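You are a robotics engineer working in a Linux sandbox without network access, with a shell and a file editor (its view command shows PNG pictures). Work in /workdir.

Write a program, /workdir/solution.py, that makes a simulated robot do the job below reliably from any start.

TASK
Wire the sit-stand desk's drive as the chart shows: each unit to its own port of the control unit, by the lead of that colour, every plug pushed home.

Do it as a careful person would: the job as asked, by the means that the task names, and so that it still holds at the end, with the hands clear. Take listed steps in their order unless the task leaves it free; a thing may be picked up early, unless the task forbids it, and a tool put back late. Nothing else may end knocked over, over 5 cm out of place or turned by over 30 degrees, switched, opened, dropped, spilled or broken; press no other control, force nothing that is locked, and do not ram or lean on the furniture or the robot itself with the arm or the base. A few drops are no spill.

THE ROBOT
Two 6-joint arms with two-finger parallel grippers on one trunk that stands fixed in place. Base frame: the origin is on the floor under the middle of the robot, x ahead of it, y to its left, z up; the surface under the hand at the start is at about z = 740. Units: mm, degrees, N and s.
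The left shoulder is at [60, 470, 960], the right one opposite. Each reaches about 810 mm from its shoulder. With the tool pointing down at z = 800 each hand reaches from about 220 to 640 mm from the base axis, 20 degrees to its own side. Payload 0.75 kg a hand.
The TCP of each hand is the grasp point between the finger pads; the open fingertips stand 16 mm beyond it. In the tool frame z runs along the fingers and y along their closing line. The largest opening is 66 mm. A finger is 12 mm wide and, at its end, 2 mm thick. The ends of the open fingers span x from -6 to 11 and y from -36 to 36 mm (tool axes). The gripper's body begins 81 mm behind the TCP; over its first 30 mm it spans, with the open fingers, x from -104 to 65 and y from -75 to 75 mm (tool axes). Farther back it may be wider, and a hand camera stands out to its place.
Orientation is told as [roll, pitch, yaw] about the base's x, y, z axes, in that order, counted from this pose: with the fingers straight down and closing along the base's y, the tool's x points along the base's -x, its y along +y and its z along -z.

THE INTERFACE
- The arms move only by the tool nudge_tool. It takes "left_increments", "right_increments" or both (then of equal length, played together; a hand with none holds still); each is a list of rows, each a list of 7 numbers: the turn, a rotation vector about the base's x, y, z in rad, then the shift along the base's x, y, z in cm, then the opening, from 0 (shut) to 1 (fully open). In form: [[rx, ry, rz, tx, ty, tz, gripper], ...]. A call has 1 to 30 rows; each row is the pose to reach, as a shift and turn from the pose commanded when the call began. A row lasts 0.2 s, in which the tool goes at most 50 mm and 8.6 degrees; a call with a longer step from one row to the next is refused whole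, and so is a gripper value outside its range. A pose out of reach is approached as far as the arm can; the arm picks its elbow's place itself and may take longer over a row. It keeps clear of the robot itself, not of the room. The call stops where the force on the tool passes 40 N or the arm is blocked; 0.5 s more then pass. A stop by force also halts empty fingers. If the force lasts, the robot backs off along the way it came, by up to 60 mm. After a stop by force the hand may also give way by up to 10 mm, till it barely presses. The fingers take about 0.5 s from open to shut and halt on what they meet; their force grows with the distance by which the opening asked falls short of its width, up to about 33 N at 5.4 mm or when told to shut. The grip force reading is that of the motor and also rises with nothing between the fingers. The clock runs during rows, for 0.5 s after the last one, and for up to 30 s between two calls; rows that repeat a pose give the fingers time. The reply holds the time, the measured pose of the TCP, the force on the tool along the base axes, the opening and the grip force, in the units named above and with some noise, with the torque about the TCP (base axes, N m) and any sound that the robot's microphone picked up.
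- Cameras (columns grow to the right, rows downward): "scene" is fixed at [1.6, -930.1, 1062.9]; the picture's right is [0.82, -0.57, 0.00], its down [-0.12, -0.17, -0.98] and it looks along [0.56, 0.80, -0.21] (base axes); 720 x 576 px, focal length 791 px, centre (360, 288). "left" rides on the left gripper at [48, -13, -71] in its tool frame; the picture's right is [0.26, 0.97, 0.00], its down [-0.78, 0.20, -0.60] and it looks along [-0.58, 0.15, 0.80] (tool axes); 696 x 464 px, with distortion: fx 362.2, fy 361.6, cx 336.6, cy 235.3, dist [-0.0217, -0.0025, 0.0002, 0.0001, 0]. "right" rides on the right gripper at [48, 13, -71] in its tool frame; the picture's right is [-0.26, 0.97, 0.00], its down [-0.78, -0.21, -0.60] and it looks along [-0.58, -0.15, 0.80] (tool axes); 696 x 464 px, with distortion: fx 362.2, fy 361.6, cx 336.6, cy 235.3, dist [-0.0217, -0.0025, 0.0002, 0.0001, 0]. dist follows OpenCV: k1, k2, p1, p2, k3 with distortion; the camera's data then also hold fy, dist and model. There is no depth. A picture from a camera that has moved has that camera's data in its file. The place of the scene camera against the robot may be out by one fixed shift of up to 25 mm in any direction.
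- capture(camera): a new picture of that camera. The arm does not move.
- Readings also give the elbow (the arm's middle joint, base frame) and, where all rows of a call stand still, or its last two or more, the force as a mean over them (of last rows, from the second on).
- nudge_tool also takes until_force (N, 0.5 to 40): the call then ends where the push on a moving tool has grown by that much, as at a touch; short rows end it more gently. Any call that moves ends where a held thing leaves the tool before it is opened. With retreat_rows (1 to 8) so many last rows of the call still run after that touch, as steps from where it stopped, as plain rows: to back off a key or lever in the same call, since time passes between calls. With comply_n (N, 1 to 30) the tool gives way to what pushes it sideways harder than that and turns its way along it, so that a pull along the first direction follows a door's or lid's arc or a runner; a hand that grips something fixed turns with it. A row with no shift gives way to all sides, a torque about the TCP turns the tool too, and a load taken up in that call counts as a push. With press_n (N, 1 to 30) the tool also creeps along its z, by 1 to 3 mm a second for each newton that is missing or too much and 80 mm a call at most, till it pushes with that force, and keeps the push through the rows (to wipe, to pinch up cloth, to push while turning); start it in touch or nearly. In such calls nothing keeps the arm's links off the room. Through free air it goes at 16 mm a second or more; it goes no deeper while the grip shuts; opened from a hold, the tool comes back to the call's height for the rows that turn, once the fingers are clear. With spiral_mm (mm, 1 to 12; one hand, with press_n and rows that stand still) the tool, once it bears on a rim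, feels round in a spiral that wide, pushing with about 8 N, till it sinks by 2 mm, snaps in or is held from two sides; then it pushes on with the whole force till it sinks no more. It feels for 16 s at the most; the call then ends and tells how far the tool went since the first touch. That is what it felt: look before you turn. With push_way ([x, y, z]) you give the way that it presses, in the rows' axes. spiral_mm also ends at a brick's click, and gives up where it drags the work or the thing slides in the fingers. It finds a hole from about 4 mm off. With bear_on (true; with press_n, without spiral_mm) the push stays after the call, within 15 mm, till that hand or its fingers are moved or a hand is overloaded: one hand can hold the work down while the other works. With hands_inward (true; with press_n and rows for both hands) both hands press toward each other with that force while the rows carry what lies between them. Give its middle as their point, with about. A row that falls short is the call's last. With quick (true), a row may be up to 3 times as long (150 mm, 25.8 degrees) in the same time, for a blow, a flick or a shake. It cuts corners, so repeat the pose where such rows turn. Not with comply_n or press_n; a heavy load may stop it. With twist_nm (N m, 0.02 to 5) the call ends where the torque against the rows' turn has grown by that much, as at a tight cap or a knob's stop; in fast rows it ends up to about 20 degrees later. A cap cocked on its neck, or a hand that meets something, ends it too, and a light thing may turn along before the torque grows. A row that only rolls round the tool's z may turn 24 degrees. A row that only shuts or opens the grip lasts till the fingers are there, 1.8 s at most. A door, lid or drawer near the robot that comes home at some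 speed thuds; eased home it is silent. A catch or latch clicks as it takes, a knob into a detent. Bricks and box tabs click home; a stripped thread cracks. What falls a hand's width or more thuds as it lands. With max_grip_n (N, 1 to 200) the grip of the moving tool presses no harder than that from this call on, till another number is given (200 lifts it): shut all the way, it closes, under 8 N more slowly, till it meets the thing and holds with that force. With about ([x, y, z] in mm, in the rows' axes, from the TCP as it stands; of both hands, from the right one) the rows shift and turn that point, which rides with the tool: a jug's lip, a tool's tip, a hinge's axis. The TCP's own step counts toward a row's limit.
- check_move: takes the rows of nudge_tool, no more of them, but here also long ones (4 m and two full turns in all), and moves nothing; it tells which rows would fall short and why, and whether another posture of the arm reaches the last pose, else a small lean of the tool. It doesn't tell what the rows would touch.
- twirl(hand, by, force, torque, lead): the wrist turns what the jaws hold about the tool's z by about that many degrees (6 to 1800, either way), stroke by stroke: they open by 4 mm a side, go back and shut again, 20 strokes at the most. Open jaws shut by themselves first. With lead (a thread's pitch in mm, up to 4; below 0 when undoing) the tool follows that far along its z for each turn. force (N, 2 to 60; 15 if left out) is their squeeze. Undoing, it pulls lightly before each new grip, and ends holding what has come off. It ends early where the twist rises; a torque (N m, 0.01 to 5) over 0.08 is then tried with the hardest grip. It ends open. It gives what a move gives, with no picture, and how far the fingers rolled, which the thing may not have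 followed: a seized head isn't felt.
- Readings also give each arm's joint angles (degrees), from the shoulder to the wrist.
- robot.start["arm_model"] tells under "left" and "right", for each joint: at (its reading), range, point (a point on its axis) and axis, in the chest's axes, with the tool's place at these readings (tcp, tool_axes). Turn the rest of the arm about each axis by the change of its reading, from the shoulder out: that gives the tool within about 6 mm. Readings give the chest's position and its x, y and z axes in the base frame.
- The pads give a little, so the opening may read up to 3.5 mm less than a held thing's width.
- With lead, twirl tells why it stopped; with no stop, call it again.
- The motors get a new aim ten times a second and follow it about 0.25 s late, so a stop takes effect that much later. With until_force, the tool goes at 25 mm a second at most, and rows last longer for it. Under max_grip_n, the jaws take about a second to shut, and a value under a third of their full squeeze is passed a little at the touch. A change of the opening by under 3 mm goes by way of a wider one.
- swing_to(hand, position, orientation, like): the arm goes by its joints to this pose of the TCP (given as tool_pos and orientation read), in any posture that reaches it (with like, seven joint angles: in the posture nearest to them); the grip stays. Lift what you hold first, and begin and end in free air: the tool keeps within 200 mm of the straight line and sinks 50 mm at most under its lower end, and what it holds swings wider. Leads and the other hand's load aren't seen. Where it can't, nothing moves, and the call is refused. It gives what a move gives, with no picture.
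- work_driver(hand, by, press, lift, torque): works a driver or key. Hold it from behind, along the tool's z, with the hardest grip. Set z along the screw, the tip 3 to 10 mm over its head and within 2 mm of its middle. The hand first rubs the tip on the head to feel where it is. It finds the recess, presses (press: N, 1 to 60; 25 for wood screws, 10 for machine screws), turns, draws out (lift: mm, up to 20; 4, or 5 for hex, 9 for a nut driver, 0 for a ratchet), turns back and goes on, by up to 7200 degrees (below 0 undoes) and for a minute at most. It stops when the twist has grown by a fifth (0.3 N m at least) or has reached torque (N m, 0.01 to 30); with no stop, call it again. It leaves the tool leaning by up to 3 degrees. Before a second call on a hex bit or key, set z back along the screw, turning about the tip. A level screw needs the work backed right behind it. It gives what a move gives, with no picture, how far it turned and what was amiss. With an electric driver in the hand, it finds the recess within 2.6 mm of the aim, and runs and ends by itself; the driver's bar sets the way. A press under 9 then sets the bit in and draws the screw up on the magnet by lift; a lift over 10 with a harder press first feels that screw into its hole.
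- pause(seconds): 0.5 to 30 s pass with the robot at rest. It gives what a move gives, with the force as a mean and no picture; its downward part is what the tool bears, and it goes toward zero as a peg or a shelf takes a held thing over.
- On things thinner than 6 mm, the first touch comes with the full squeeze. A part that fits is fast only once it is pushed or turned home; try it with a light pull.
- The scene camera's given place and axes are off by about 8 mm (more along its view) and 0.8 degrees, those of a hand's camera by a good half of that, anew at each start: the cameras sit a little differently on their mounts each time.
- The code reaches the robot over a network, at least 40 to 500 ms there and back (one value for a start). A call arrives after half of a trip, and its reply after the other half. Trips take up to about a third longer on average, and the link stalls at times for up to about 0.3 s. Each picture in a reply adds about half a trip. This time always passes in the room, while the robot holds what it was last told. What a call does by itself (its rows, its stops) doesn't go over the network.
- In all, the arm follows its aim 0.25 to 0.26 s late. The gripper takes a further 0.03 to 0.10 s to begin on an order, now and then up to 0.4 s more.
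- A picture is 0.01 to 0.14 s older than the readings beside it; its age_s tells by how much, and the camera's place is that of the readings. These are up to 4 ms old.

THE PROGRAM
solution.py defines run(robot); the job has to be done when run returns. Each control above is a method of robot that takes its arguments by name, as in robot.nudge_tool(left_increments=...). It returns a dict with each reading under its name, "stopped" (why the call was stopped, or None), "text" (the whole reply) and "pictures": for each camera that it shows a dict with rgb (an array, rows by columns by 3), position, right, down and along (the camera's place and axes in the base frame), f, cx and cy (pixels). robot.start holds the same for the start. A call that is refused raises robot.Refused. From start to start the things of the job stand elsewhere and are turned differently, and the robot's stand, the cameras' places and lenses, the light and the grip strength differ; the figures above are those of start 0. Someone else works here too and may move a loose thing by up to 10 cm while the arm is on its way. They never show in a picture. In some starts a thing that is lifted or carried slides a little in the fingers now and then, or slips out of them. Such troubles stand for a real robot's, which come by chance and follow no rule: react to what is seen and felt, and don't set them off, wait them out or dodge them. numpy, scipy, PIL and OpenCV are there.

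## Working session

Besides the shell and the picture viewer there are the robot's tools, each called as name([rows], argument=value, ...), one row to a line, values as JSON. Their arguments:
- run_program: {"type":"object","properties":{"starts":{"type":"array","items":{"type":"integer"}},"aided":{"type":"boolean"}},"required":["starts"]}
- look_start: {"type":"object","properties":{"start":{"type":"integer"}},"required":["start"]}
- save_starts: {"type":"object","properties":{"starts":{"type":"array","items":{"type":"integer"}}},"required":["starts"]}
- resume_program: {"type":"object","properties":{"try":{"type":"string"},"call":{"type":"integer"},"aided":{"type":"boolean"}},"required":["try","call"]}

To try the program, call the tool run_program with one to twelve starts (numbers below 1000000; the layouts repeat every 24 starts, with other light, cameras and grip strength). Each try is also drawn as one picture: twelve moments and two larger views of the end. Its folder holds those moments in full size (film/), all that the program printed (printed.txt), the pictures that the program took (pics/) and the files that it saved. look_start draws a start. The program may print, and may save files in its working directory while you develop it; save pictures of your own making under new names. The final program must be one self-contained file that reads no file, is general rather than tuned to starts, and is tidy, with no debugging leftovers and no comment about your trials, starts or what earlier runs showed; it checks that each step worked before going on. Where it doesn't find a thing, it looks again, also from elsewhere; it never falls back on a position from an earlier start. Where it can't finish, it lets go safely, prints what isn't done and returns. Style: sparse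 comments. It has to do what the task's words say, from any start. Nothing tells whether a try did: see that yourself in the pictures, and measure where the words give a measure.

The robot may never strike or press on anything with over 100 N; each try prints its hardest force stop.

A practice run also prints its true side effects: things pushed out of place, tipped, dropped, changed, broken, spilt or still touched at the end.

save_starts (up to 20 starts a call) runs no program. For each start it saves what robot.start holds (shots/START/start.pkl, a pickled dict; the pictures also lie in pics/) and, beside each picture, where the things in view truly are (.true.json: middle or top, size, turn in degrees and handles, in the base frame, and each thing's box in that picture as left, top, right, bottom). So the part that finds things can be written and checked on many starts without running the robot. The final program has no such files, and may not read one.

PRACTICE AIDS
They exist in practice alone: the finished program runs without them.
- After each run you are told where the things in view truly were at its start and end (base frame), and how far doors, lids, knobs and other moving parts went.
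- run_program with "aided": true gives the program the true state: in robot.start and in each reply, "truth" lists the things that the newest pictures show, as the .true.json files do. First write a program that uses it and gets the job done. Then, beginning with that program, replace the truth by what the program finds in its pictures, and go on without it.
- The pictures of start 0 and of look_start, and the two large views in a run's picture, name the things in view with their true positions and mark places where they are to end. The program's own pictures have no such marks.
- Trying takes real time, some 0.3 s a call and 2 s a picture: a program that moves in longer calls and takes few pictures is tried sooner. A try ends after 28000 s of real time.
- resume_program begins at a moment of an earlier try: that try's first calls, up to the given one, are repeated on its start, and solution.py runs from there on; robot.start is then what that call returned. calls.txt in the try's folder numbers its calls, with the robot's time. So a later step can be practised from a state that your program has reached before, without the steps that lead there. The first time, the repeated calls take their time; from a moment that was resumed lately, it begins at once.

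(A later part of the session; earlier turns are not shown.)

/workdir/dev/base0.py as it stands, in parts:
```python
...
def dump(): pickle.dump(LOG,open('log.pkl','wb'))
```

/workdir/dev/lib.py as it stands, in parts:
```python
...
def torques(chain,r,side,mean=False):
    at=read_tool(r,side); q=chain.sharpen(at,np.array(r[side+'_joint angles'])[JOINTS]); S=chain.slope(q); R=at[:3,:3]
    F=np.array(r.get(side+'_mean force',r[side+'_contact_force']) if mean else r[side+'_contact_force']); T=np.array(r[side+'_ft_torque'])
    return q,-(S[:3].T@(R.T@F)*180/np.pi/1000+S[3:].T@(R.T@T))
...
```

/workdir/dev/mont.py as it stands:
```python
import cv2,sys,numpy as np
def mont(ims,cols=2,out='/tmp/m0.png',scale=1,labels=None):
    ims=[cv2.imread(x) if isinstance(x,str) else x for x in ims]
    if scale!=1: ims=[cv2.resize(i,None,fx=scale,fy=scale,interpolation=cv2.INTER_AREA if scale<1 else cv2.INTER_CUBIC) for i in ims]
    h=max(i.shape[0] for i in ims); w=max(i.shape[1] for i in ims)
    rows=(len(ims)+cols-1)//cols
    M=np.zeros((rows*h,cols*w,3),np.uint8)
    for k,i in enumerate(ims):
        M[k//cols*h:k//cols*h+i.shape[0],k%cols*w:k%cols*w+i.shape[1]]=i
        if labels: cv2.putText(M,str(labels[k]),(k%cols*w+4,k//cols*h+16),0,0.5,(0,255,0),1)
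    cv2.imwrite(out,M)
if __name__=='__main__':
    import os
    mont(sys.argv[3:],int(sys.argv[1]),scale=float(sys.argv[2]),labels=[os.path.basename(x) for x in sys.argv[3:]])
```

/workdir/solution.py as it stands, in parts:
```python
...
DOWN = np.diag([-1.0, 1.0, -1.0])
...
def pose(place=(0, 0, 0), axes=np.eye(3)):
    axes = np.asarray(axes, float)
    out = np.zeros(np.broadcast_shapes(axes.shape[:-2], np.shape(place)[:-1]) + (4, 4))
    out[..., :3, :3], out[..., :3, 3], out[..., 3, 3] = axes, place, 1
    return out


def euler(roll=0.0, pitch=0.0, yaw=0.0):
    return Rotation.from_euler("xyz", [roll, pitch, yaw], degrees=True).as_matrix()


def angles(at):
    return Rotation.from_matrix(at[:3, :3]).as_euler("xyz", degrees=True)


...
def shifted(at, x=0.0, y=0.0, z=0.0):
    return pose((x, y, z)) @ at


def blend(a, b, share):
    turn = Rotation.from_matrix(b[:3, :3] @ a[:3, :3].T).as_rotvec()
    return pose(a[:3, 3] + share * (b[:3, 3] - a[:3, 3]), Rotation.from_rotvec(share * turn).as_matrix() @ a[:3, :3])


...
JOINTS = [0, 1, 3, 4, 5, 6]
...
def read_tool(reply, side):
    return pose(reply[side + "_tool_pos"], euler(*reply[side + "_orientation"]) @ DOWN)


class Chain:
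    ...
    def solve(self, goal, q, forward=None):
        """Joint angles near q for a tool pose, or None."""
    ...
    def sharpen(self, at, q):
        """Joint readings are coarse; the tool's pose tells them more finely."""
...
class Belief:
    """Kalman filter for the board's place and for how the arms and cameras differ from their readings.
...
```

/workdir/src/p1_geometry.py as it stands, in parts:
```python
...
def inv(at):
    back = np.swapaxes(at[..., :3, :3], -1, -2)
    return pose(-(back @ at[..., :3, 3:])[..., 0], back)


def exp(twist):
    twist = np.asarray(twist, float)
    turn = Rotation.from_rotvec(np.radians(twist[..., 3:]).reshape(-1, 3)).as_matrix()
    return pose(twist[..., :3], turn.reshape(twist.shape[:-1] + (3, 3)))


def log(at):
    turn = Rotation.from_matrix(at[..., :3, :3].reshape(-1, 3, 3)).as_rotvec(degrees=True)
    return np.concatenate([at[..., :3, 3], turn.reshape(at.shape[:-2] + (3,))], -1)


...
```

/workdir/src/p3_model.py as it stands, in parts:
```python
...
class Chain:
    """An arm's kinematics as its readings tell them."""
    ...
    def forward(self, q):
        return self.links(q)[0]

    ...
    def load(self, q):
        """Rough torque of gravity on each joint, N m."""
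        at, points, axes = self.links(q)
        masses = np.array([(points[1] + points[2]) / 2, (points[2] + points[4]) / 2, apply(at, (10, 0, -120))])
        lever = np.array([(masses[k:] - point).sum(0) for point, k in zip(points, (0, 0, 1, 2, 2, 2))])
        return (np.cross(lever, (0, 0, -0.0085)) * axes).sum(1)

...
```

```bash
cd /workdir && cat > dev/a1.py <<'EOF'
exec(open('/workdir/dev/lib.py').read())
model,chest,data=pickle.load(open(sys.argv[1]+'/exp.pkl','rb')); ch=Chain(model['left'],np.array(chest))
u0=None
for tag,us,r in data:
    q,t=torques(ch,r,'left')
    if tag=='swing': u0=us[-1]
    tw=log(inv(ch.forward(us[-1]))@ch.forward(q))
    print('%-12s'%tag,'%6.1f'%r['clock'],us[-1]-u0,q-u0,'e',us[-1]-q,'tau',t)
EOF
python3 dev/a1.py runs/008_start0
```

```text
swing           1.5 [0. 0. 0. 0. 0. 0.] [ 0.05  0.56  0.6   0.3   0.7  -0.2 ] e [-0.05 -0.56 -0.6  -0.3  -0.7   0.2 ] tau [ 1.41 -1.84 -4.65 -0.22 -4.32 -0.05]
still           2.5 [0. 0. 0. 0. 0. 0.] [ 0.02  0.62  0.56  0.28  0.52 -0.3 ] e [-0.02 -0.62 -0.56 -0.28 -0.52  0.3 ] tau [ 1.37 -1.86 -4.63 -0.21 -4.31 -0.02]
still           3.5 [0. 0. 0. 0. 0. 0.] [ 0.02  0.67  0.47  0.28  0.55 -0.32] e [-0.02 -0.67 -0.47 -0.28 -0.55  0.32] tau [ 0.9  -1.98 -4.42 -0.34 -3.99 -0.04]
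still           4.4 [0. 0. 0. 0. 0. 0.] [ 0.04  0.67  0.49  0.2   0.5  -0.26] e [-0.04 -0.67 -0.49 -0.2  -0.5   0.26] tau [ 1.34 -1.69 -4.28 -0.19 -4.02 -0.03]
pause          10.2 [0. 0. 0. 0. 0. 0.] [ 0.02  0.76  0.31  0.24  0.5  -0.22] e [-0.02 -0.76 -0.31 -0.24 -0.5   0.22] tau [ 0.45 -0.56 -2.54 -0.24 -2.61 -0.01]
stair          11.2 [0.05 0.24 0.12 0.04 0.08 0.05] [ 0.02  0.79  0.46  0.18  0.01 -0.05] e [ 0.03 -0.55 -0.33 -0.14  0.06  0.1 ] tau [ 0.3   2.24  2.41  0.27  1.34 -0.04]
stair          12.2 [0.1  0.48 0.25 0.09 0.15 0.1 ] [0.06 0.97 0.77 0.12 0.15 0.15] e [ 0.04 -0.5  -0.52 -0.03  0.   -0.05] tau [ 1.16 -1.38 -3.72 -0.09 -3.36 -0.04]
stair          13.1 [0.15 0.71 0.38 0.13 0.22 0.15] [0.02 1.01 1.36 0.15 0.13 0.18] e [ 0.13 -0.3  -0.98 -0.02  0.1  -0.03] tau [ 1.27 -0.58 -2.52  0.04 -2.42 -0.06]
stair          14.3 [0.2  0.95 0.5  0.17 0.3  0.2 ] [ 0.02  1.1   1.73  0.12 -0.09  0.42] e [ 0.18 -0.15 -1.23  0.05  0.39 -0.22] tau [ 1.48 -1.2  -3.77  0.02 -3.43  0.04]
stair          15.3 [0.25 1.19 0.62 0.21 0.38 0.25] [ 0.08  1.36  1.79  0.19 -0.22  0.54] e [ 0.17 -0.18 -1.16  0.02  0.6  -0.29] tau [ 0.46  1.45  0.62  0.18 -0.17 -0.01]
stair          16.3 [0.3  1.42 0.75 0.25 0.45 0.3 ] [0.1  1.77 1.49 0.14 0.31 0.51] e [ 0.2  -0.35 -0.74  0.12  0.14 -0.21] tau [-0.05  2.1   1.25  0.14  0.13 -0.05]
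stair          17.3 [0.35 1.66 0.88 0.3  0.53 0.35] [0.16 2.07 1.46 0.49 0.39 0.2 ] e [ 0.19 -0.4  -0.59 -0.19  0.14  0.15] tau [ 0.75 -0.64 -3.   -0.13 -2.89 -0.01]
stair          18.3 [0.4  1.9  1.   0.34 0.6  0.4 ] [0.22 2.27 1.72 0.41 0.23 0.43] e [ 0.18 -0.37 -0.72 -0.07  0.37 -0.03] tau [ 0.92 -0.4  -2.46 -0.06 -2.42 -0.02]
stair          19.3 [0.45 2.14 1.12 0.38 0.67 0.45] [0.22 2.76 1.7  0.45 0.38 0.42] e [ 0.23 -0.62 -0.57 -0.07  0.3   0.03] tau [-0.63  2.45  2.69  0.1   1.56 -0.03]
stair          20.3 [0.5  2.38 1.25 0.43 0.75 0.5 ] [0.28 2.91 1.85 0.42 0.69 0.56] e [ 0.22 -0.53 -0.6   0.01  0.06 -0.06] tau [ 1.49 -0.83 -2.93  0.08 -2.79 -0.02]
stair          21.2 [0.55 2.61 1.38 0.47 0.83 0.55] [0.38 2.92 2.43 0.42 0.23 0.82] e [ 0.17 -0.31 -1.06  0.04  0.6  -0.27] tau [ 0.7   0.35 -1.04  0.07 -1.27  0.01]
stair          22.2 [0.6  2.85 1.5  0.51 0.9  0.6 ] [0.41 3.65 1.75 0.5  1.2  0.6 ] e [ 0.19 -0.8  -0.25  0.01 -0.3   0.  ] tau [ 1.61 -2.71 -5.37 -0.15 -4.41 -0.01]
stair          23.1 [0.55 2.61 1.38 0.47 0.83 0.55] [0.4  3.75 1.57 0.53 1.   0.47] e [ 0.15 -1.13 -0.2  -0.07 -0.18  0.08] tau [0.08 0.7  0.82 0.2  0.45 0.06]
stair          24.1 [0.5  2.38 1.25 0.43 0.75 0.5 ] [0.41 3.73 1.6  0.55 0.77 0.49] e [ 0.09 -1.35 -0.35 -0.12 -0.02  0.01] tau [-0.42  1.29  2.03  0.03  1.44  0.  ]
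stair          25.1 [0.45 2.14 1.12 0.38 0.67 0.45] [0.4  3.72 1.48 0.55 0.9  0.53] e [ 0.05 -1.58 -0.35 -0.17 -0.23 -0.08] tau [ 0.5  -3.11 -3.54 -0.41 -2.13 -0.05]
stair          26.1 [0.4  1.9  1.   0.34 0.6  0.4 ] [0.41 3.68 1.42 0.39 0.92 0.59] e [-0.01 -1.78 -0.42 -0.05 -0.32 -0.19] tau [ 0.37 -1.49 -0.04 -0.14  0.63 -0.08]
stair          27.1 [0.35 1.66 0.88 0.3  0.53 0.35] [0.39 3.66 1.29 0.52 0.85 0.38] e [-0.04 -2.   -0.42 -0.23 -0.33 -0.03] tau [-0.78 -2.4  -1.47 -0.35 -0.33  0.02]
stair          28.1 [0.3  1.42 0.75 0.25 0.45 0.3 ] [0.4  3.63 1.14 0.58 0.59 0.33] e [-0.1  -2.21 -0.39 -0.32 -0.14 -0.03] tau [-0.28 -1.13  1.23  0.03  1.96  0.02]
stair          29.1 [0.25 1.19 0.62 0.21 0.38 0.25] [0.4  3.55 1.24 0.35 0.52 0.34] e [-0.15 -2.37 -0.62 -0.14 -0.15 -0.09] tau [ 0.17 -4.23 -2.26 -0.51 -0.11 -0.04]
stair          30.0 [0.2  0.95 0.5  0.17 0.3  0.2 ] [0.33 3.35 0.92 0.38 0.26 0.14] e [-0.13 -2.4  -0.42 -0.21  0.04  0.06] tau [-1.73  0.45  5.14 -0.09  5.41 -0.01]
stair          31.0 [0.15 0.71 0.38 0.13 0.22 0.15] [0.37 3.14 0.56 0.3  0.7  0.23] e [-0.22 -2.43 -0.19 -0.17 -0.48 -0.08] tau [-0.19 -3.83 -2.28 -0.53 -0.35 -0.08]
stair          31.9 [0.1  0.48 0.25 0.09 0.15 0.1 ] [0.32 3.17 0.31 0.31 0.71 0.02] e [-0.22 -2.69 -0.06 -0.23 -0.56  0.08] tau [-0.24 -3.55 -1.51 -0.28  0.3   0.04]
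stair          32.9 [0.05 0.24 0.12 0.04 0.08 0.05] [ 0.31  2.82  0.32  0.32  0.32 -0.07] e [-0.26 -2.58 -0.19 -0.27 -0.24  0.12] tau [-0.75 -2.54  0.07 -0.44  1.53 -0.03]
stair          33.9 [0. 0. 0. 0. 0. 0.] [ 0.09  2.11  0.69  0.36 -0.33 -0.27] e [-0.09 -2.11 -0.69 -0.36  0.33  0.27] tau [-2.65  1.39  5.71 -0.31  5.6  -0.01]
stair          34.8 [-0.05 -0.24 -0.12 -0.04 -0.08 -0.05] [ 0.09  2.11  0.06  0.1   0.4  -0.07] e [-0.14 -2.35 -0.19 -0.14 -0.48  0.02] tau [-0.62 -0.89  1.73 -0.18  2.33 -0.05]
stair          35.8 [-0.1  -0.48 -0.25 -0.09 -0.15 -0.1 ] [ 0.08  1.95  0.12  0.06  0.01 -0.09] e [-0.18 -2.43 -0.37 -0.15 -0.16 -0.01] tau [-2.29  0.47  4.82 -0.1   5.14  0.05]
stair          36.8 [-0.15 -0.71 -0.38 -0.13 -0.22 -0.15] [-0.12  1.35  0.52  0.12 -0.59 -0.16] e [-0.03 -2.06 -0.9  -0.24  0.37  0.01] tau [-1.86 -1.06  2.35 -0.24  3.22  0.02]
stair          37.7 [-0.2  -0.95 -0.5  -0.17 -0.3  -0.2 ] [-0.09  1.39  0.36 -0.06 -0.41 -0.19] e [-0.11 -2.34 -0.86 -0.11  0.11 -0.01] tau [-0.45 -2.89 -0.3  -0.43  1.35 -0.04]
stair          38.7 [-0.25 -1.19 -0.62 -0.21 -0.38 -0.25] [-0.11  1.15  0.08 -0.1  -0.51 -0.25] e [-0.14 -2.33 -0.71 -0.12  0.14  0.  ] tau [-1.73 -1.61  1.95 -0.38  2.98 -0.02]
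stair          39.6 [-0.3  -1.42 -0.75 -0.25 -0.45 -0.3 ] [-0.18  1.03 -0.25 -0.05 -0.22 -0.48] e [-0.12 -2.46 -0.5  -0.2  -0.23  0.18] tau [-0.09 -3.61 -1.71 -0.3   0.16  0.  ]
stair          40.5 [-0.35 -1.66 -0.88 -0.3  -0.53 -0.35] [-0.22  0.77 -0.58  0.01 -0.44 -0.53] e [-0.13 -2.43 -0.29 -0.31 -0.09  0.18] tau [-1.64  0.1   4.17 -0.15  4.59 -0.01]
stair          41.7 [-0.4  -1.9  -1.   -0.34 -0.6  -0.4 ] [-0.23  0.57 -0.85 -0.05 -0.37 -0.56] e [-0.17 -2.47 -0.15 -0.29 -0.23  0.16] tau [-2.44  1.1   5.31 -0.07  5.4   0.02]
stair          42.7 [-0.45 -2.14 -1.12 -0.38 -0.67 -0.45] [-0.31  0.4  -0.67 -0.1  -0.47 -0.71] e [-0.14 -2.53 -0.45 -0.29 -0.21  0.26] tau [-0.08 -3.42 -1.42 -0.46  0.34 -0.05]
stair          43.7 [-0.5  -2.38 -1.25 -0.43 -0.75 -0.5 ] [-0.42  0.07 -0.67 -0.11 -0.87 -0.72] e [-0.08 -2.44 -0.58 -0.32  0.12  0.22] tau [-1.61 -1.18  1.73 -0.32  2.66  0.01]
stair          44.6 [-0.55 -2.61 -1.38 -0.47 -0.83 -0.55] [-0.42 -0.35 -0.74 -0.18 -1.18 -0.76] e [-0.13 -2.27 -0.64 -0.29  0.35  0.21] tau [-2.25  0.98  5.48 -0.11  5.64  0.01]
stair          45.6 [-0.6  -2.85 -1.5  -0.51 -0.9  -0.6 ] [-0.44 -0.55 -1.33 -0.3  -0.65 -0.7 ] e [-0.16 -2.3  -0.17 -0.21 -0.25  0.1 ] tau [-1.7   0.81  4.32 -0.17  4.44 -0.05]
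stair          46.6 [-0.55 -2.61 -1.38 -0.47 -0.83 -0.55] [-0.44 -0.6  -1.08 -0.33 -0.63 -0.72] e [-0.11 -2.02 -0.29 -0.14 -0.2   0.17] tau [-0.59 -2.31 -0.7  -0.22  0.6   0.05]
stair          47.6 [-0.5  -2.38 -1.25 -0.43 -0.75 -0.5 ] [-0.44 -0.61 -0.52 -0.34 -1.06 -0.64] e [-0.06 -1.77 -0.73 -0.08  0.31  0.14] tau [-2.14  1.27  5.05 -0.1   4.97  0.01]
stair          48.5 [-0.45 -2.14 -1.12 -0.38 -0.67 -0.45] [-0.44 -0.57 -0.31 -0.35 -1.17 -0.55] e [-0.01 -1.57 -0.82 -0.04  0.5   0.1 ] tau [-0.69 -0.41  1.66 -0.06  2.17  0.01]
stair          49.5 [-0.4  -1.9  -1.   -0.34 -0.6  -0.4 ] [-0.45 -0.68 -0.38 -0.24 -0.68 -0.66] e [ 0.05 -1.22 -0.62 -0.1   0.08  0.26] tau [ 0.25 -1.16 -0.87  0.03 -0.32  0.07]
stair          50.5 [-0.35 -1.66 -0.88 -0.3  -0.53 -0.35] [-0.44 -0.67 -0.42 -0.24 -0.66 -0.67] e [ 0.09 -0.99 -0.46 -0.06  0.14  0.32] tau [-0.46  0.7   0.63  0.09  0.26  0.03]
stair          51.4 [-0.3  -1.42 -0.75 -0.25 -0.45 -0.3 ] [-0.44 -0.58 -0.27 -0.06 -0.68 -0.65] e [ 0.14 -0.85 -0.48 -0.2   0.23  0.35] tau [-0.68  2.36  3.21  0.3   2.24  0.05]
stair          52.4 [-0.25 -1.19 -0.62 -0.21 -0.38 -0.25] [-0.31 -0.58 -0.13 -0.18 -0.65 -0.36] e [ 0.06 -0.61 -0.49 -0.03  0.27  0.11] tau [ 0.46  0.18 -1.16 -0.1  -1.29 -0.04]
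stair          53.3 [-0.2  -0.95 -0.5  -0.17 -0.3  -0.2 ] [-0.3  -0.41 -0.16 -0.21 -0.19 -0.28] e [ 0.1  -0.54 -0.34  0.04 -0.11  0.08] tau [ 0.26  0.25 -1.09 -0.02 -1.34 -0.03]
stair          54.3 [-0.15 -0.71 -0.38 -0.13 -0.22 -0.15] [-0.28 -0.38  0.01  0.09 -0.32 -0.32] e [ 0.13 -0.33 -0.39 -0.22  0.1   0.17] tau [-0.18  2.28  1.41  0.31  0.35  0.05]
stair          55.2 [-0.1  -0.48 -0.25 -0.09 -0.15 -0.1 ] [-0.31 -0.34  0.84  0.18 -0.69 -0.11] e [ 0.21 -0.14 -1.09 -0.26  0.54  0.01] tau [-0.14  2.7   2.39  0.19  1.07 -0.04]
stair          56.2 [-0.05 -0.24 -0.12 -0.04 -0.08 -0.05] [-0.18 -0.12  0.97  0.13 -0.41  0.04] e [ 0.13 -0.12 -1.1  -0.17  0.33 -0.09] tau [ 0.84  1.48 -0.19  0.27 -1.11 -0.01]
stair          57.1 [0. 0. 0. 0. 0. 0.] [-0.17  0.31  1.08  0.12 -0.2   0.12] e [ 0.17 -0.31 -1.08 -0.12  0.2  -0.12] tau [ 1.23 -0.69 -3.33 -0.02 -3.32  0.01]
stair          58.1 [0.05 0.24 0.12 0.04 0.08 0.05] [-0.09  0.47  1.51  0.08 -0.47  0.19] e [ 0.14 -0.24 -1.38 -0.04  0.54 -0.14] tau [ 1.28 -1.9  -4.13 -0.08 -3.46  0.  ]
stair          59.0 [0.1  0.48 0.25 0.09 0.15 0.1 ] [-0.06  0.8   1.06  0.21  0.02  0.03] e [ 0.16 -0.33 -0.81 -0.12  0.13  0.07] tau [ 0.88 -0.06 -1.94  0.2  -2.21  0.05]
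stair          60.0 [0.15 0.71 0.38 0.13 0.22 0.15] [0.14 1.48 0.61 0.16 0.61 0.11] e [ 0.01 -0.77 -0.23 -0.03 -0.38  0.04] tau [ 1.21 -2.13 -5.15 -0.23 -4.51  0.03]
stair          60.9 [0.2  0.95 0.5  0.17 0.3  0.2 ] [0.15 1.5  0.96 0.2  0.12 0.31] e [ 0.05 -0.55 -0.46 -0.03  0.18 -0.11] tau [-0.27  2.79  2.74  0.17  1.42 -0.03]
stair          61.9 [0.25 1.19 0.62 0.21 0.38 0.25] [0.16 1.9  0.6  0.2  0.67 0.32] e [ 0.09 -0.71  0.03  0.01 -0.29 -0.07] tau [-0.06  1.81  1.13  0.12  0.16 -0.02]
stair          62.8 [0.3  1.42 0.75 0.25 0.45 0.3 ] [0.2  1.93 1.02 0.16 0.61 0.5 ] e [ 0.1  -0.5  -0.27  0.09 -0.16 -0.2 ] tau [ 0.5   0.47 -1.58 -0.01 -1.9   0.  ]
stair          63.9 [0.35 1.66 0.88 0.3  0.53 0.35] [0.24 2.27 1.14 0.42 0.52 0.56] e [ 0.11 -0.6  -0.26 -0.12  0.01 -0.21] tau [ 0.59  0.18 -1.85  0.14 -2.1   0.04]
stair          64.9 [0.4  1.9  1.   0.34 0.6  0.4 ] [0.22 2.35 1.4  0.52 0.49 0.31] e [ 0.18 -0.45 -0.4  -0.18  0.11  0.09] tau [-0.16  2.48  1.65  0.17  0.38 -0.02]
stair          65.9 [0.45 2.14 1.12 0.38 0.67 0.45] [0.31 2.82 1.56 0.48 0.8  0.37] e [ 0.14 -0.69 -0.43 -0.1  -0.13  0.08] tau [ 1.64 -2.05 -5.12 -0.17 -4.47 -0.03]
stair          66.9 [0.5  2.38 1.25 0.43 0.75 0.5 ] [0.41 2.95 1.85 0.43 0.82 0.69] e [ 0.09 -0.57 -0.6  -0.01 -0.07 -0.19] tau [ 1.62 -1.77 -4.3  -0.03 -3.73 -0.01]
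stair          67.9 [0.55 2.61 1.38 0.47 0.83 0.55] [0.44 3.04 1.84 0.47 0.67 0.72] e [ 0.11 -0.43 -0.46 -0.    0.15 -0.17] tau [-0.1   2.26  2.14  0.15  1.03 -0.03]
stair          68.8 [0.6  2.85 1.5  0.51 0.9  0.6 ] [0.61 3.31 1.93 0.4  0.8  0.91] e [-0.01 -0.46 -0.43  0.11  0.1  -0.31] tau [-0.09  1.59  0.35  0.   -0.45  0.01]
pause          72.6 [0.6  2.85 1.5  0.51 0.9  0.6 ] [0.58 3.3  2.03 0.47 0.77 0.87] e [ 0.02 -0.45 -0.53  0.04  0.13 -0.27] tau [ 0.54  1.36 -0.22  0.11 -0.99 -0.02]
pause          83.3 [0.6  2.85 1.5  0.51 0.9  0.6 ] [0.61 3.51 1.98 0.45 0.79 0.85] e [-0.01 -0.66 -0.48  0.06  0.11 -0.25] tau [ 0.28  0.2  -0.69  0.02 -0.87  0.02]
relax          84.3 [0.4  1.9  1.   0.34 0.6  0.4 ] [0.65 3.44 1.79 0.34 0.66 0.58] e [-0.25 -1.54 -0.79 -0.   -0.06 -0.18] tau [-0.64 -0.42  0.66 -0.31  0.85 -0.11]
relax          85.2 [0.4  1.9  1.   0.34 0.6  0.4 ] [0.65 3.45 1.72 0.35 0.7  0.56] e [-0.25 -1.55 -0.72 -0.01 -0.1  -0.16] tau [-0.68  0.06  0.82 -0.3   0.81 -0.08]
relax          86.2 [0.4  1.9  1.   0.34 0.6  0.4 ] [0.64 3.45 1.7  0.35 0.71 0.55] e [-0.24 -1.55 -0.7  -0.01 -0.11 -0.15] tau [-0.03 -1.12 -0.08 -0.24  0.46 -0.08]
dither1.5_10   89.1 [ 0.17  0.41  0.17 -0.65  0.45  0.22] [ 0.27  2.2  -0.27 -0.47  0.97  0.05] e [-0.09 -1.79  0.43 -0.18 -0.52  0.17] tau [ 0.12 -1.27 -0.71 -0.12 -0.05 -0.01]
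dither1.5_10   92.1 [-0.27  0.29  0.18  0.15  0.01  0.27] [-0.36  1.89 -0.12  0.28  0.03 -0.02] e [ 0.09 -1.6   0.3  -0.14 -0.02  0.29] tau [-1.18  0.78  1.21 -0.07  0.98  0.06]
dither1.5_10   95.2 [-0.37 -0.08 -0.24  0.3   0.02 -0.15] [-0.36  1.62  0.33  0.39  0.08 -0.  ] e [-0.01 -1.7  -0.57 -0.09 -0.06 -0.14] tau [-0.86 -0.67  1.19 -0.31  1.68 -0.02]
dither1.5_10   98.1 [-0.39 -0.13  0.   -0.14  0.65  0.5 ] [-0.37  1.45  0.95  0.01  0.56  0.63] e [-0.03 -1.57 -0.95 -0.15  0.09 -0.12] tau [ 0.64 -2.24 -1.63 -0.22 -0.55 -0.05]
dither1.5_10  101.1 [-1.36 -0.94 -0.09 -0.21  0.11  0.11] [-1.37  0.32  0.93 -0.23 -0.14  0.31] e [ 0.01 -1.27 -1.02  0.02  0.24 -0.2 ] tau [-1.21  1.28  3.67  0.06  3.32  0.01]
dither1.5_10  104.1 [ 1.06 -0.56 -0.19  1.02  0.32  0.33] [ 1.1   0.82  0.28  1.13 -0.09  0.18] e [-0.04 -1.37 -0.47 -0.11  0.41  0.16] tau [-0.73  1.58  3.    0.2   2.5   0.03]
```

```bash
cd /workdir && cat > exp/common.py <<'EOF'

import pickle
class Lab:
    def __init__(s, robot, side="left"):
        s.robot, s.side, s.data = robot, side, []; s.ch = Belief(robot.start).chains[side]
    def q_of(s, r): return s.ch.sharpen(read_tool(r, s.side), np.array(r[s.side + "_joint angles"])[JOINTS])
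    def swing(s, at):
        r = s.robot.swing_to(hand=s.side, position=list(at[:3, 3]), orientation=list(angles(at @ pose(axes=DOWN))))
        s.aim = at; u = s.ch.solve(at, s.q_of(r)); s.u = u; s.data.append(("swing", [u], r)); return u
    def poses(s, tag, ps, **kw):
        a = s.aim
        rows = [[*Rotation.from_matrix(p[:3, :3] @ a[:3, :3].T).as_rotvec(), *(p[:3, 3] - a[:3, 3]) / 10, 1.0] for p in ps]
        r = s.robot.nudge_tool(**{s.side + "_increments": np.array(rows).tolist()}, **kw); s.aim = ps[-1]
        if r["stopped"]: print(tag, r["stopped"]); s.aim = read_tool(r, s.side)
        s.data.append((tag, [s.ch.solve(p, s.u) for p in ps], r)); return s.q_of(r)
    def play(s, tag, us, **kw): return s.poses(tag, [s.ch.forward(u) for u in us], **kw)
    def save(s): pickle.dump((s.robot.start["arm_model"], s.robot.start["chest position"], s.data), open("exp.pkl", "wb"))
EOF
cat > exp/e2.py <<'EOF'
def run(robot):
    lab = Lab(robot)
    try:
        P = pose((480, 0, 830), euler(pitch=-22) @ DOWN); lab.swing(P)
        for tag, d, hold, kw in (("tiny", 0.01, 0, {}), ("0.1", 0.1, 0, {}), ("0.3", 0.3, 0, {}), ("1", 1, 0, {}), ("3", 3, 0, {}), ("3hold", 3, 4, {}), ("3until", 3, 0, dict(until_force=40)), ("3comply", 3, 0, dict(comply_n=30))):
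            for k in range(10): lab.poses(tag, [shifted(P, d * (-1) ** k)] * (1 + hold), **kw)
    finally:
        lab.save()
EOF
cat src/p[1-4]*.py exp/common.py exp/e2.py > solution.py
```

```text
(no output)
```

run_program(starts=[0])

```text
start 0: the program ran to its end; ended at 88 s after 81 calls; force stops 0; side effects: none; picture: runs/009_start0/film.png
truly, at the start (base frame, mm): motor lead middle [350.0, 120.0, 743.0]; motor lead plug middle [467.0, 323.0, 748.0], turned -86.0 degrees; motor lead plug middle [487.0, -67.0, 748.0], turned -84.0 degrees; red lead middle [305.0, 84.0, 745.0]; red lead plug middle [407.0, 226.0, 747.0], turned -88.0 degrees; red lead plug middle [400.0, -41.0, 747.0], turned -80.0 degrees; yellow lead middle [404.0, 32.0, 743.0]; yellow lead plug middle [428.0, 140.0, 746.0], turned -62.0 degrees; yellow lead plug middle [507.0, -10.0, 746.0], turned -62.0 degrees; motor lead middle [455.0, -345.0, 742.0]; motor lead plug middle [500.0, -551.0, 748.0], turned -89.0 degrees; motor lead plug middle [497.0, -161.0, 748.0], turned -90.0 degrees; blue lead middle [306.0, -327.0, 743.0]; blue lead plug middle [435.0, -442.0, 746.0], turned -78.0 degrees; blue lead plug middle [376.0, -169.0, 746.0], turned -78.0 degrees; white lead middle [368.0, -418.0, 744.0]
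truly, at the end (base frame, mm): motor lead middle [350.0, 120.0, 743.0]; motor lead plug middle [467.0, 323.0, 748.0], turned -86.0 degrees; motor lead plug middle [487.0, -67.0, 748.0], turned -84.0 degrees; red lead middle [305.0, 84.0, 745.0]; red lead plug middle [407.0, 226.0, 747.0], turned -88.0 degrees; red lead plug middle [400.0, -41.0, 747.0], turned -80.0 degrees; yellow lead middle [404.0, 32.0, 743.0]; yellow lead plug middle [428.0, 140.0, 746.0], turned -62.0 degrees; yellow lead plug middle [507.0, -10.0, 746.0], turned -62.0 degrees; motor lead middle [455.0, -345.0, 742.0]; motor lead plug middle [500.0, -551.0, 748.0], turned -89.0 degrees; motor lead plug middle [497.0, -161.0, 748.0], turned -90.0 degrees; blue lead middle [306.0, -327.0, 743.0]; blue lead plug middle [435.0, -442.0, 746.0], turned -78.0 degrees; blue lead plug middle [376.0, -169.0, 746.0], turned -78.0 degrees; white lead middle [368.0, -418.0, 744.0]
```

```bash
cd /workdir && cat > dev/a1.py <<'EOF'
exec(open('/workdir/dev/lib.py').read())
model,chest,data=pickle.load(open(sys.argv[1]+'/exp.pkl','rb')); ch=Chain(model['left'],np.array(chest))
u0=None
f=lambda v,n=2:' '.join(('%%%d.%df'%(n+4,n))%x for x in v)
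for tag,us,r in data:
    q,t=torques(ch,r,'left')
    if tag=='swing': u0=us[-1]
    a,b=ch.forward(us[-1]),ch.forward(q)
    print('%-9s'%tag,'%5.1f'%r['clock'],'q',f(q-u0),'| e',f(us[-1]-q),'| d',f(b[:3,3]-a[:3,3],1),'| F',f(r['left_contact_force'],0))
EOF
python3 dev/a1.py $(ls -d runs/* | tail -1)
```

```text
swing       1.5 q   0.02   0.37   1.07   0.46   0.14  -0.02 | e  -0.02  -0.37  -1.07  -0.46  -0.14   0.02 | d  -4.7   3.8 -10.9 | F  -13   18    2
tiny        2.5 q   0.01   0.41   1.05   0.34  -0.09  -0.06 | e  -0.01  -0.41  -1.05  -0.34   0.09   0.06 | d  -4.0   3.4 -11.0 | F  -12   17    2
tiny        3.4 q   0.01   0.45   0.98   0.35  -0.06  -0.07 | e  -0.01  -0.45  -0.97  -0.35   0.06   0.08 | d  -3.9   3.3 -11.0 | F  -12   15    2
tiny        4.4 q   0.01   0.51   0.87   0.34  -0.00   0.01 | e  -0.01  -0.51  -0.87  -0.34   0.00  -0.01 | d  -3.8   3.2 -11.0 | F  -11   15    2
tiny        5.4 q  -0.01   0.47   0.95   0.39  -0.11  -0.03 | e   0.01  -0.47  -0.94  -0.39   0.11   0.03 | d  -3.7   3.2 -11.0 | F  -11   15    2
tiny        6.3 q   0.01   0.47   0.96   0.30  -0.16   0.03 | e  -0.01  -0.47  -0.97  -0.30   0.16  -0.03 | d  -3.6   3.1 -11.0 | F  -10   14    3
tiny        7.3 q   0.01   0.50   0.90   0.30  -0.13   0.03 | e  -0.01  -0.50  -0.90  -0.30   0.13  -0.03 | d  -3.6   3.0 -11.0 | F  -10   13    3
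tiny        8.3 q   0.01   0.53   0.84   0.31  -0.12   0.02 | e  -0.01  -0.53  -0.85  -0.31   0.12  -0.02 | d  -3.5   2.9 -11.0 | F   -9   13    2
tiny        9.2 q  -0.02   0.47   0.94   0.31  -0.14   0.00 | e   0.02  -0.47  -0.94  -0.31   0.14   0.00 | d  -3.4   3.3 -10.9 | F   -9   12    1
tiny       10.2 q  -0.01   0.50   0.91   0.31  -0.14   0.00 | e   0.01  -0.49  -0.92  -0.31   0.14  -0.01 | d  -3.4   3.2 -11.0 | F   -8   11    3
tiny       11.2 q  -0.02   0.52   0.86   0.31  -0.11  -0.01 | e   0.02  -0.52  -0.86  -0.31   0.11   0.01 | d  -3.3   3.2 -11.0 | F   -8   11    3
0.1        12.2 q  -0.02   0.52   0.86   0.31  -0.11  -0.01 | e   0.01  -0.50  -0.90  -0.31   0.13  -0.00 | d  -3.4   3.2 -11.0 | F   -5    6    2
0.1        13.1 q  -0.02   0.56   0.80   0.31  -0.11  -0.02 | e   0.03  -0.58  -0.76  -0.32   0.09   0.03 | d  -3.1   3.1 -11.1 | F   -4    6    2
0.1        14.1 q  -0.02   0.57   0.80   0.31  -0.12  -0.02 | e   0.02  -0.55  -0.85  -0.31   0.13  -0.00 | d  -3.3   3.1 -11.2 | F   -4    6    2
0.1        15.0 q  -0.02   0.58   0.81   0.31  -0.13  -0.01 | e   0.03  -0.60  -0.76  -0.31   0.11   0.03 | d  -3.1   3.1 -11.3 | F   -5    5    3
0.1        16.0 q  -0.03   0.60   0.77   0.31  -0.11  -0.02 | e   0.02  -0.57  -0.81  -0.31   0.13   0.01 | d  -3.2   3.1 -11.3 | F   -4    6    1
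0.1        16.9 q  -0.03   0.61   0.77   0.31  -0.12  -0.02 | e   0.04  -0.63  -0.73  -0.32   0.10   0.04 | d  -3.0   3.1 -11.4 | F   -4    4    2
0.1        17.9 q  -0.01   0.64   0.68   0.31  -0.09  -0.02 | e   0.01  -0.62  -0.73  -0.31   0.11   0.01 | d  -3.2   2.8 -11.3 | F   -3    5    2
0.1        18.9 q  -0.03   0.65   0.70   0.31  -0.11  -0.03 | e   0.03  -0.67  -0.65  -0.31   0.09   0.04 | d  -2.9   2.9 -11.4 | F   -3    5    2
0.1        19.9 q  -0.03   0.65   0.70   0.31  -0.11  -0.03 | e   0.02  -0.62  -0.74  -0.30   0.13   0.01 | d  -3.1   2.9 -11.4 | F   -3    5    1
0.1        20.8 q  -0.03   0.62   0.78   0.30  -0.33   0.09 | e   0.03  -0.65  -0.73  -0.31   0.32  -0.07 | d  -2.7   2.5 -11.5 | F    5   -6    3
0.3        21.8 q  -0.03   0.63   0.78   0.30  -0.34   0.09 | e   0.00  -0.57  -0.91  -0.29   0.40  -0.14 | d  -3.1   2.5 -11.6 | F    0   -2    1
0.3        22.8 q  -0.03   0.62   0.82   0.30  -0.36   0.10 | e   0.06  -0.69  -0.69  -0.31   0.31  -0.05 | d  -2.5   2.6 -11.7 | F    1   -1    1
0.3        23.8 q  -0.02   0.72   0.69   0.25  -0.28   0.11 | e  -0.00  -0.65  -0.82  -0.23   0.33  -0.16 | d  -3.0   2.6 -12.0 | F    0   -1    0
0.3        24.7 q  -0.03   0.71   0.73   0.25  -0.30   0.12 | e   0.05  -0.78  -0.60  -0.26   0.24  -0.07 | d  -2.4   2.7 -12.1 | F   -2    2    2
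0.3        25.7 q  -0.02   0.70   0.76   0.24  -0.30   0.13 | e  -0.00  -0.63  -0.89  -0.23   0.36  -0.17 | d  -3.1   2.7 -12.1 | F   -2    2    2
0.3        26.7 q  -0.02   0.70   0.76   0.24  -0.31   0.13 | e   0.04  -0.77  -0.63  -0.26   0.26  -0.09 | d  -2.5   2.7 -12.2 | F   -2    2    1
0.3        27.7 q  -0.02   0.71   0.76   0.24  -0.32   0.14 | e  -0.00  -0.65  -0.89  -0.23   0.37  -0.18 | d  -3.1   2.7 -12.3 | F   -2    3    0
0.3        28.6 q  -0.02   0.73   0.75   0.24  -0.32   0.14 | e   0.04  -0.79  -0.62  -0.25   0.27  -0.09 | d  -2.5   2.7 -12.4 | F   -2    2    2
0.3        29.6 q  -0.03   0.72   0.79   0.24  -0.34   0.14 | e   0.00  -0.65  -0.92  -0.23   0.40  -0.19 | d  -3.1   2.8 -12.5 | F   -1    2    1
0.3        30.5 q  -0.01   0.74   0.77   0.25  -0.40   0.06 | e   0.04  -0.80  -0.64  -0.26   0.34  -0.01 | d  -2.5   2.5 -12.6 | F    6   -9    2
1          31.5 q  -0.03   0.72   0.80   0.29  -0.27   0.03 | e  -0.05  -0.50  -1.24  -0.24   0.45  -0.19 | d  -4.0   3.0 -12.7 | F  -13   16   -0
1          32.5 q  -0.03   0.75   0.74   0.29  -0.26   0.02 | e   0.11  -0.97  -0.30  -0.33   0.08   0.13 | d  -1.9   2.9 -12.7 | F    8  -10    1
1          33.5 q  -0.03   0.76   0.74   0.29  -0.27   0.03 | e  -0.05  -0.54  -1.18  -0.24   0.45  -0.18 | d  -3.9   2.9 -12.8 | F   -6    7    1
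1          34.4 q  -0.03   0.77   0.74   0.29  -0.28   0.03 | e   0.11  -0.99  -0.31  -0.33   0.10   0.13 | d  -1.9   2.9 -12.9 | F    5   -8    1
1          35.3 q  -0.04   0.75   0.78   0.28  -0.29   0.03 | e  -0.04  -0.53  -1.22  -0.24   0.47  -0.18 | d  -3.9   3.0 -12.9 | F   -4    6    2
1          36.3 q  -0.03   0.78   0.75   0.28  -0.29   0.03 | e   0.11  -1.00  -0.31  -0.33   0.11   0.12 | d  -1.9   2.9 -13.0 | F    7   -9    2
1          37.2 q  -0.04   0.77   0.78   0.28  -0.31   0.04 | e  -0.04  -0.55  -1.22  -0.24   0.49  -0.19 | d  -3.9   3.0 -13.1 | F   -5    6    1
1          38.2 q  -0.04   0.77   0.78   0.28  -0.31   0.04 | e   0.12  -0.99  -0.35  -0.33   0.13   0.12 | d  -1.9   3.0 -13.1 | F    6   -8    1
1          39.2 q   0.01   0.79   0.48   0.17  -0.18   0.13 | e  -0.09  -0.56  -0.92  -0.13   0.36  -0.28 | d  -3.5   2.2 -11.5 | F  -14   18    1
1          40.2 q  -0.00   0.82   0.66   0.18  -0.25   0.18 | e   0.08  -1.04  -0.22  -0.23   0.07  -0.02 | d  -1.8   2.7 -12.8 | F    7   -9    1
3          41.1 q  -0.02   0.77   0.11   0.24   0.14  -0.12 | e  -0.21  -0.09  -1.46  -0.10   0.41  -0.34 | d  -5.0   2.0  -9.4 | F  -16   20    1
3          42.1 q  -0.02   0.78   1.48   0.20  -0.56   0.38 | e   0.26  -1.43  -0.20  -0.33   0.04   0.08 | d  -1.2   4.7 -17.0 | F   12  -15   -1
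3          43.1 q  -0.06   0.94  -0.08   0.25   0.15  -0.17 | e  -0.17  -0.26  -1.27  -0.12   0.41  -0.30 | d  -4.5   2.0 -10.2 | F  -15   19    1
3          44.1 q  -0.03   1.09   1.36   0.21  -0.45   0.33 | e   0.27  -1.74  -0.08  -0.34  -0.07   0.13 | d  -1.5   5.3 -19.8 | F   14  -16   -2
3          45.0 q  -0.03   1.00   0.14   0.22  -0.09  -0.06 | e  -0.20  -0.31  -1.49  -0.08   0.64  -0.41 | d  -4.9   2.0 -11.9 | F  -14   20    1
3          46.0 q  -0.00   1.04   1.47   0.25  -0.55   0.36 | e   0.24  -1.69  -0.19  -0.38   0.03   0.10 | d  -1.9   5.0 -19.9 | F   13  -18   -3
3          46.9 q   0.03   0.98   0.18   0.25   0.00  -0.09 | e  -0.26  -0.30  -1.53  -0.11   0.55  -0.37 | d  -5.7   1.9 -12.1 | F  -13   17    0
3          47.9 q   0.01   1.10   1.84   0.19  -0.79   0.42 | e   0.23  -1.75  -0.56  -0.33   0.27   0.04 | d  -2.5   5.7 -22.5 | F   14  -19   -3
3          48.9 q  -0.07   0.99   0.43   0.22  -0.05  -0.10 | e  -0.17  -0.30  -1.78  -0.09   0.60  -0.37 | d  -5.4   3.3 -13.5 | F  -11   15   -0
3          49.8 q  -0.00   1.03   2.01   0.17  -0.82   0.54 | e   0.24  -1.68  -0.72  -0.30   0.30  -0.08 | d  -2.6   6.2 -22.6 | F   14  -20   -4
3hold      51.6 q  -0.01   0.93   0.28   0.20  -0.13  -0.01 | e  -0.22  -0.24  -1.63  -0.07   0.68  -0.46 | d  -5.2   2.1 -11.9 | F  -13   19    1
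3hold      53.4 q   0.07   1.03   1.84   0.23  -0.76   0.54 | e   0.17  -1.68  -0.56  -0.36   0.24  -0.08 | d  -3.0   5.2 -21.8 | F   13  -18   -2
3hold      55.1 q  -0.03   0.94  -0.13   0.16   0.17  -0.13 | e  -0.21  -0.25  -1.22  -0.03   0.38  -0.34 | d  -4.5   1.8  -9.8 | F  -13   18    2
3hold      56.9 q   0.12   1.02   1.69   0.20  -0.72   0.55 | e   0.12  -1.67  -0.40  -0.34   0.20  -0.09 | d  -3.0   4.4 -20.8 | F    3   -4   -2
3hold      58.7 q  -0.05   1.16  -0.46   0.19   0.28  -0.20 | e  -0.18  -0.47  -0.89  -0.05   0.27  -0.27 | d  -4.0   1.6 -10.3 | F  -14   19    1
3hold      60.5 q  -0.03   1.23   1.83   0.22  -0.75   0.41 | e   0.26  -1.88  -0.55  -0.35   0.23   0.06 | d  -2.5   6.3 -23.8 | F   16  -21   -4
3hold      62.3 q  -0.12   1.17   0.14   0.24   0.04  -0.18 | e  -0.12  -0.49  -1.49  -0.10   0.52  -0.28 | d  -4.7   3.3 -13.9 | F  -11   15   -0
3hold      64.1 q   0.10   1.18   1.75   0.18  -0.73   0.51 | e   0.14  -1.83  -0.46  -0.31   0.21  -0.05 | d  -3.2   5.1 -22.8 | F   14  -20   -3
3hold      65.9 q  -0.17   1.15   0.12   0.20  -0.04  -0.14 | e  -0.07  -0.47  -1.47  -0.07   0.60  -0.33 | d  -4.0   3.4 -13.5 | F  -11   14    0
3hold      67.6 q   0.05   1.21   1.44   0.22  -0.51   0.37 | e   0.18  -1.86  -0.16  -0.35  -0.01   0.10 | d  -2.5   5.0 -21.5 | F   13  -18   -3
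3until     68.7 q  -0.01   1.10   0.30   0.18  -0.14  -0.04 | e  -0.22  -0.42  -1.65  -0.04   0.70  -0.43 | d  -5.4   2.5 -13.9 | F  -12   16    0
3until     69.7 q  -0.04   1.12   1.92   0.27  -0.82   0.38 | e   0.28  -1.77  -0.64  -0.40   0.30   0.08 | d  -2.5   6.2 -23.2 | F   16  -20   -3
3until     70.7 q   0.02   1.07   0.00   0.16   0.08  -0.01 | e  -0.25  -0.39  -1.35  -0.03   0.47  -0.46 | d  -5.2   1.9 -11.9 | F  -14   18    0
3until     71.7 q   0.05   1.15   1.78   0.17  -0.74   0.56 | e   0.18  -1.80  -0.50  -0.30   0.22  -0.10 | d  -2.8   5.5 -22.7 | F   13  -17   -3
3until     72.7 q   0.01   1.02   0.15   0.17  -0.04  -0.08 | e  -0.25  -0.34  -1.50  -0.04   0.59  -0.39 | d  -5.3   2.0 -12.2 | F  -12   17    1
3until     73.7 q  -0.10   1.21   2.16   0.22  -0.95   0.43 | e   0.34  -1.86  -0.87  -0.36   0.43   0.03 | d  -2.4   7.3 -25.4 | F   17  -22   -4
3until     74.7 q  -0.13   1.10   0.24   0.20  -0.15  -0.17 | e  -0.10  -0.41  -1.59  -0.06   0.70  -0.29 | d  -4.3   3.1 -13.5 | F  -12   17    1
3until     75.7 q  -0.09   1.11   1.66   0.17  -0.73   0.38 | e   0.32  -1.76  -0.38  -0.31   0.21   0.08 | d  -1.3   6.0 -21.5 | F   12  -18   -3
3until     76.7 q  -0.08   1.06  -0.27   0.18   0.17  -0.19 | e  -0.16  -0.38  -1.07  -0.04   0.38  -0.28 | d  -3.9   1.9 -10.3 | F  -15   21    1
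3until     77.8 q   0.02   1.15   1.60   0.25  -0.65   0.45 | e   0.22  -1.80  -0.31  -0.38   0.13   0.01 | d  -2.4   5.2 -21.7 | F   14  -19   -3
3comply    78.8 q  -0.02   1.10  -0.03   0.27   0.07  -0.17 | e  -0.22  -0.42  -1.32  -0.13   0.49  -0.29 | d  -5.1   1.9 -12.2 | F  -13   16    0
3comply    79.8 q  -0.02   1.11   1.82   0.18  -0.73   0.49 | e   0.26  -1.77  -0.53  -0.32   0.20  -0.03 | d  -2.3   6.1 -22.5 | F   15  -20   -4
3comply    80.7 q  -0.04   1.05   0.13   0.21   0.05  -0.14 | e  -0.20  -0.37  -1.47  -0.07   0.50  -0.33 | d  -5.1   2.5 -12.5 | F  -14   16   -1
3comply    81.7 q  -0.01   1.11   1.53   0.27  -0.56   0.38 | e   0.25  -1.76  -0.25  -0.40   0.03   0.09 | d  -2.1   5.4 -21.0 | F   14  -19   -2
3comply    82.6 q  -0.06   1.10   0.15   0.20  -0.03  -0.13 | e  -0.18  -0.42  -1.50  -0.07   0.58  -0.33 | d  -4.9   2.6 -13.1 | F  -12   17    1
3comply    83.6 q   0.04   1.10   1.50   0.18  -0.56   0.45 | e   0.20  -1.75  -0.22  -0.31   0.04   0.01 | d  -2.2   5.0 -20.6 | F   14  -18   -1
3comply    84.5 q  -0.04   1.12   0.12   0.20  -0.03  -0.12 | e  -0.20  -0.43  -1.47  -0.07   0.58  -0.35 | d  -5.0   2.4 -13.1 | F  -12   16    1
3comply    85.5 q  -0.03   1.07   1.70   0.25  -0.68   0.41 | e   0.27  -1.72  -0.42  -0.39   0.16   0.05 | d  -2.1   5.7 -21.5 | F   14  -19   -3
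3comply    86.8 q  -0.08   1.05  -0.24   0.26   0.20  -0.21 | e  -0.16  -0.36  -1.11  -0.12   0.36  -0.26 | d  -4.2   1.9 -10.4 | F  -13   20    2
3comply    87.7 q   0.02   1.05   1.61   0.17  -0.60   0.46 | e   0.21  -1.71  -0.32  -0.31   0.08   0.00 | d  -2.2   5.3 -20.7 | F   14  -19   -2
```

```bash
cd /workdir && cat > exp/e3.py <<'EOF'
def run(robot):
    lab = Lab(robot)
    try:
        for P in (pose((480, 0, 830), euler(pitch=-22) @ DOWN), pose((450, 80, 830), euler(pitch=-15) @ DOWN)):
            lab.swing(P)
            for step, rows, n in ((1, 1, 24), (2, 1, 12), (2, 4, 12), (2, 12, 12), (4, 1, 6), (4, 1, 6), (4, 8, 6), (4, 8, 6)):
                lab.poses("back", [shifted(P, -50)] if 0 else [blend(lab.aim, shifted(P, -60), k / 3) for k in (1, 2, 3, 3)])
                lab.poses("up", [shifted(P, x) for x in (-50, -40, -30, -24)])
                for k in range(n):
                    lab.poses("s%d_%d" % (step, rows), [shifted(P, -24 + step * (k + (i + 1) / rows)) for i in range(rows)])
    finally:
        lab.save()
EOF
cat src/p[1-4]*.py exp/common.py exp/e3.py > solution.py
```

```text
(no output)
```

run_program(starts=[0])

```text
start 0: the program ran to its end; ended at 318 s after 202 calls; force stops 0; side effects: none; picture: runs/010_start0/film.png
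truly, at the start (base frame, mm): motor lead middle [350.0, 120.0, 743.0]; motor lead plug middle [467.0, 323.0, 748.0], turned -86.0 degrees; motor lead plug middle [487.0, -67.0, 748.0], turned -84.0 degrees; red lead middle [305.0, 84.0, 745.0]; red lead plug middle [407.0, 226.0, 747.0], turned -88.0 degrees; red lead plug middle [400.0, -41.0, 747.0], turned -80.0 degrees; yellow lead middle [404.0, 32.0, 743.0]; yellow lead plug middle [428.0, 140.0, 746.0], turned -62.0 degrees; yellow lead plug middle [507.0, -10.0, 746.0], turned -62.0 degrees; motor lead middle [455.0, -345.0, 742.0]; motor lead plug middle [500.0, -551.0, 748.0], turned -89.0 degrees; motor lead plug middle [497.0, -161.0, 748.0], turned -90.0 degrees; blue lead middle [306.0, -327.0, 743.0]; blue lead plug middle [435.0, -442.0, 746.0], turned -78.0 degrees; blue lead plug middle [376.0, -169.0, 746.0], turned -78.0 degrees; white lead middle [368.0, -418.0, 744.0]
truly, at the end (base frame, mm): motor lead middle [350.0, 120.0, 743.0]; motor lead plug middle [467.0, 323.0, 748.0], turned -86.0 degrees; motor lead plug middle [487.0, -67.0, 748.0], turned -84.0 degrees; red lead middle [305.0, 84.0, 745.0]; red lead plug middle [407.0, 226.0, 747.0], turned -88.0 degrees; red lead plug middle [400.0, -41.0, 747.0], turned -80.0 degrees; yellow lead middle [404.0, 32.0, 743.0]; yellow lead plug middle [428.0, 140.0, 746.0], turned -62.0 degrees; yellow lead plug middle [507.0, -10.0, 746.0], turned -62.0 degrees; motor lead middle [455.0, -345.0, 742.0]; motor lead plug middle [500.0, -551.0, 748.0], turned -89.0 degrees; motor lead plug middle [497.0, -161.0, 748.0], turned -90.0 degrees; blue lead middle [306.0, -327.0, 743.0]; blue lead plug middle [435.0, -442.0, 746.0], turned -78.0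 degrees; blue lead plug middle [376.0, -169.0, 746.0], turned -78.0 degrees; white lead middle [368.0, -418.0, 744.0]
```

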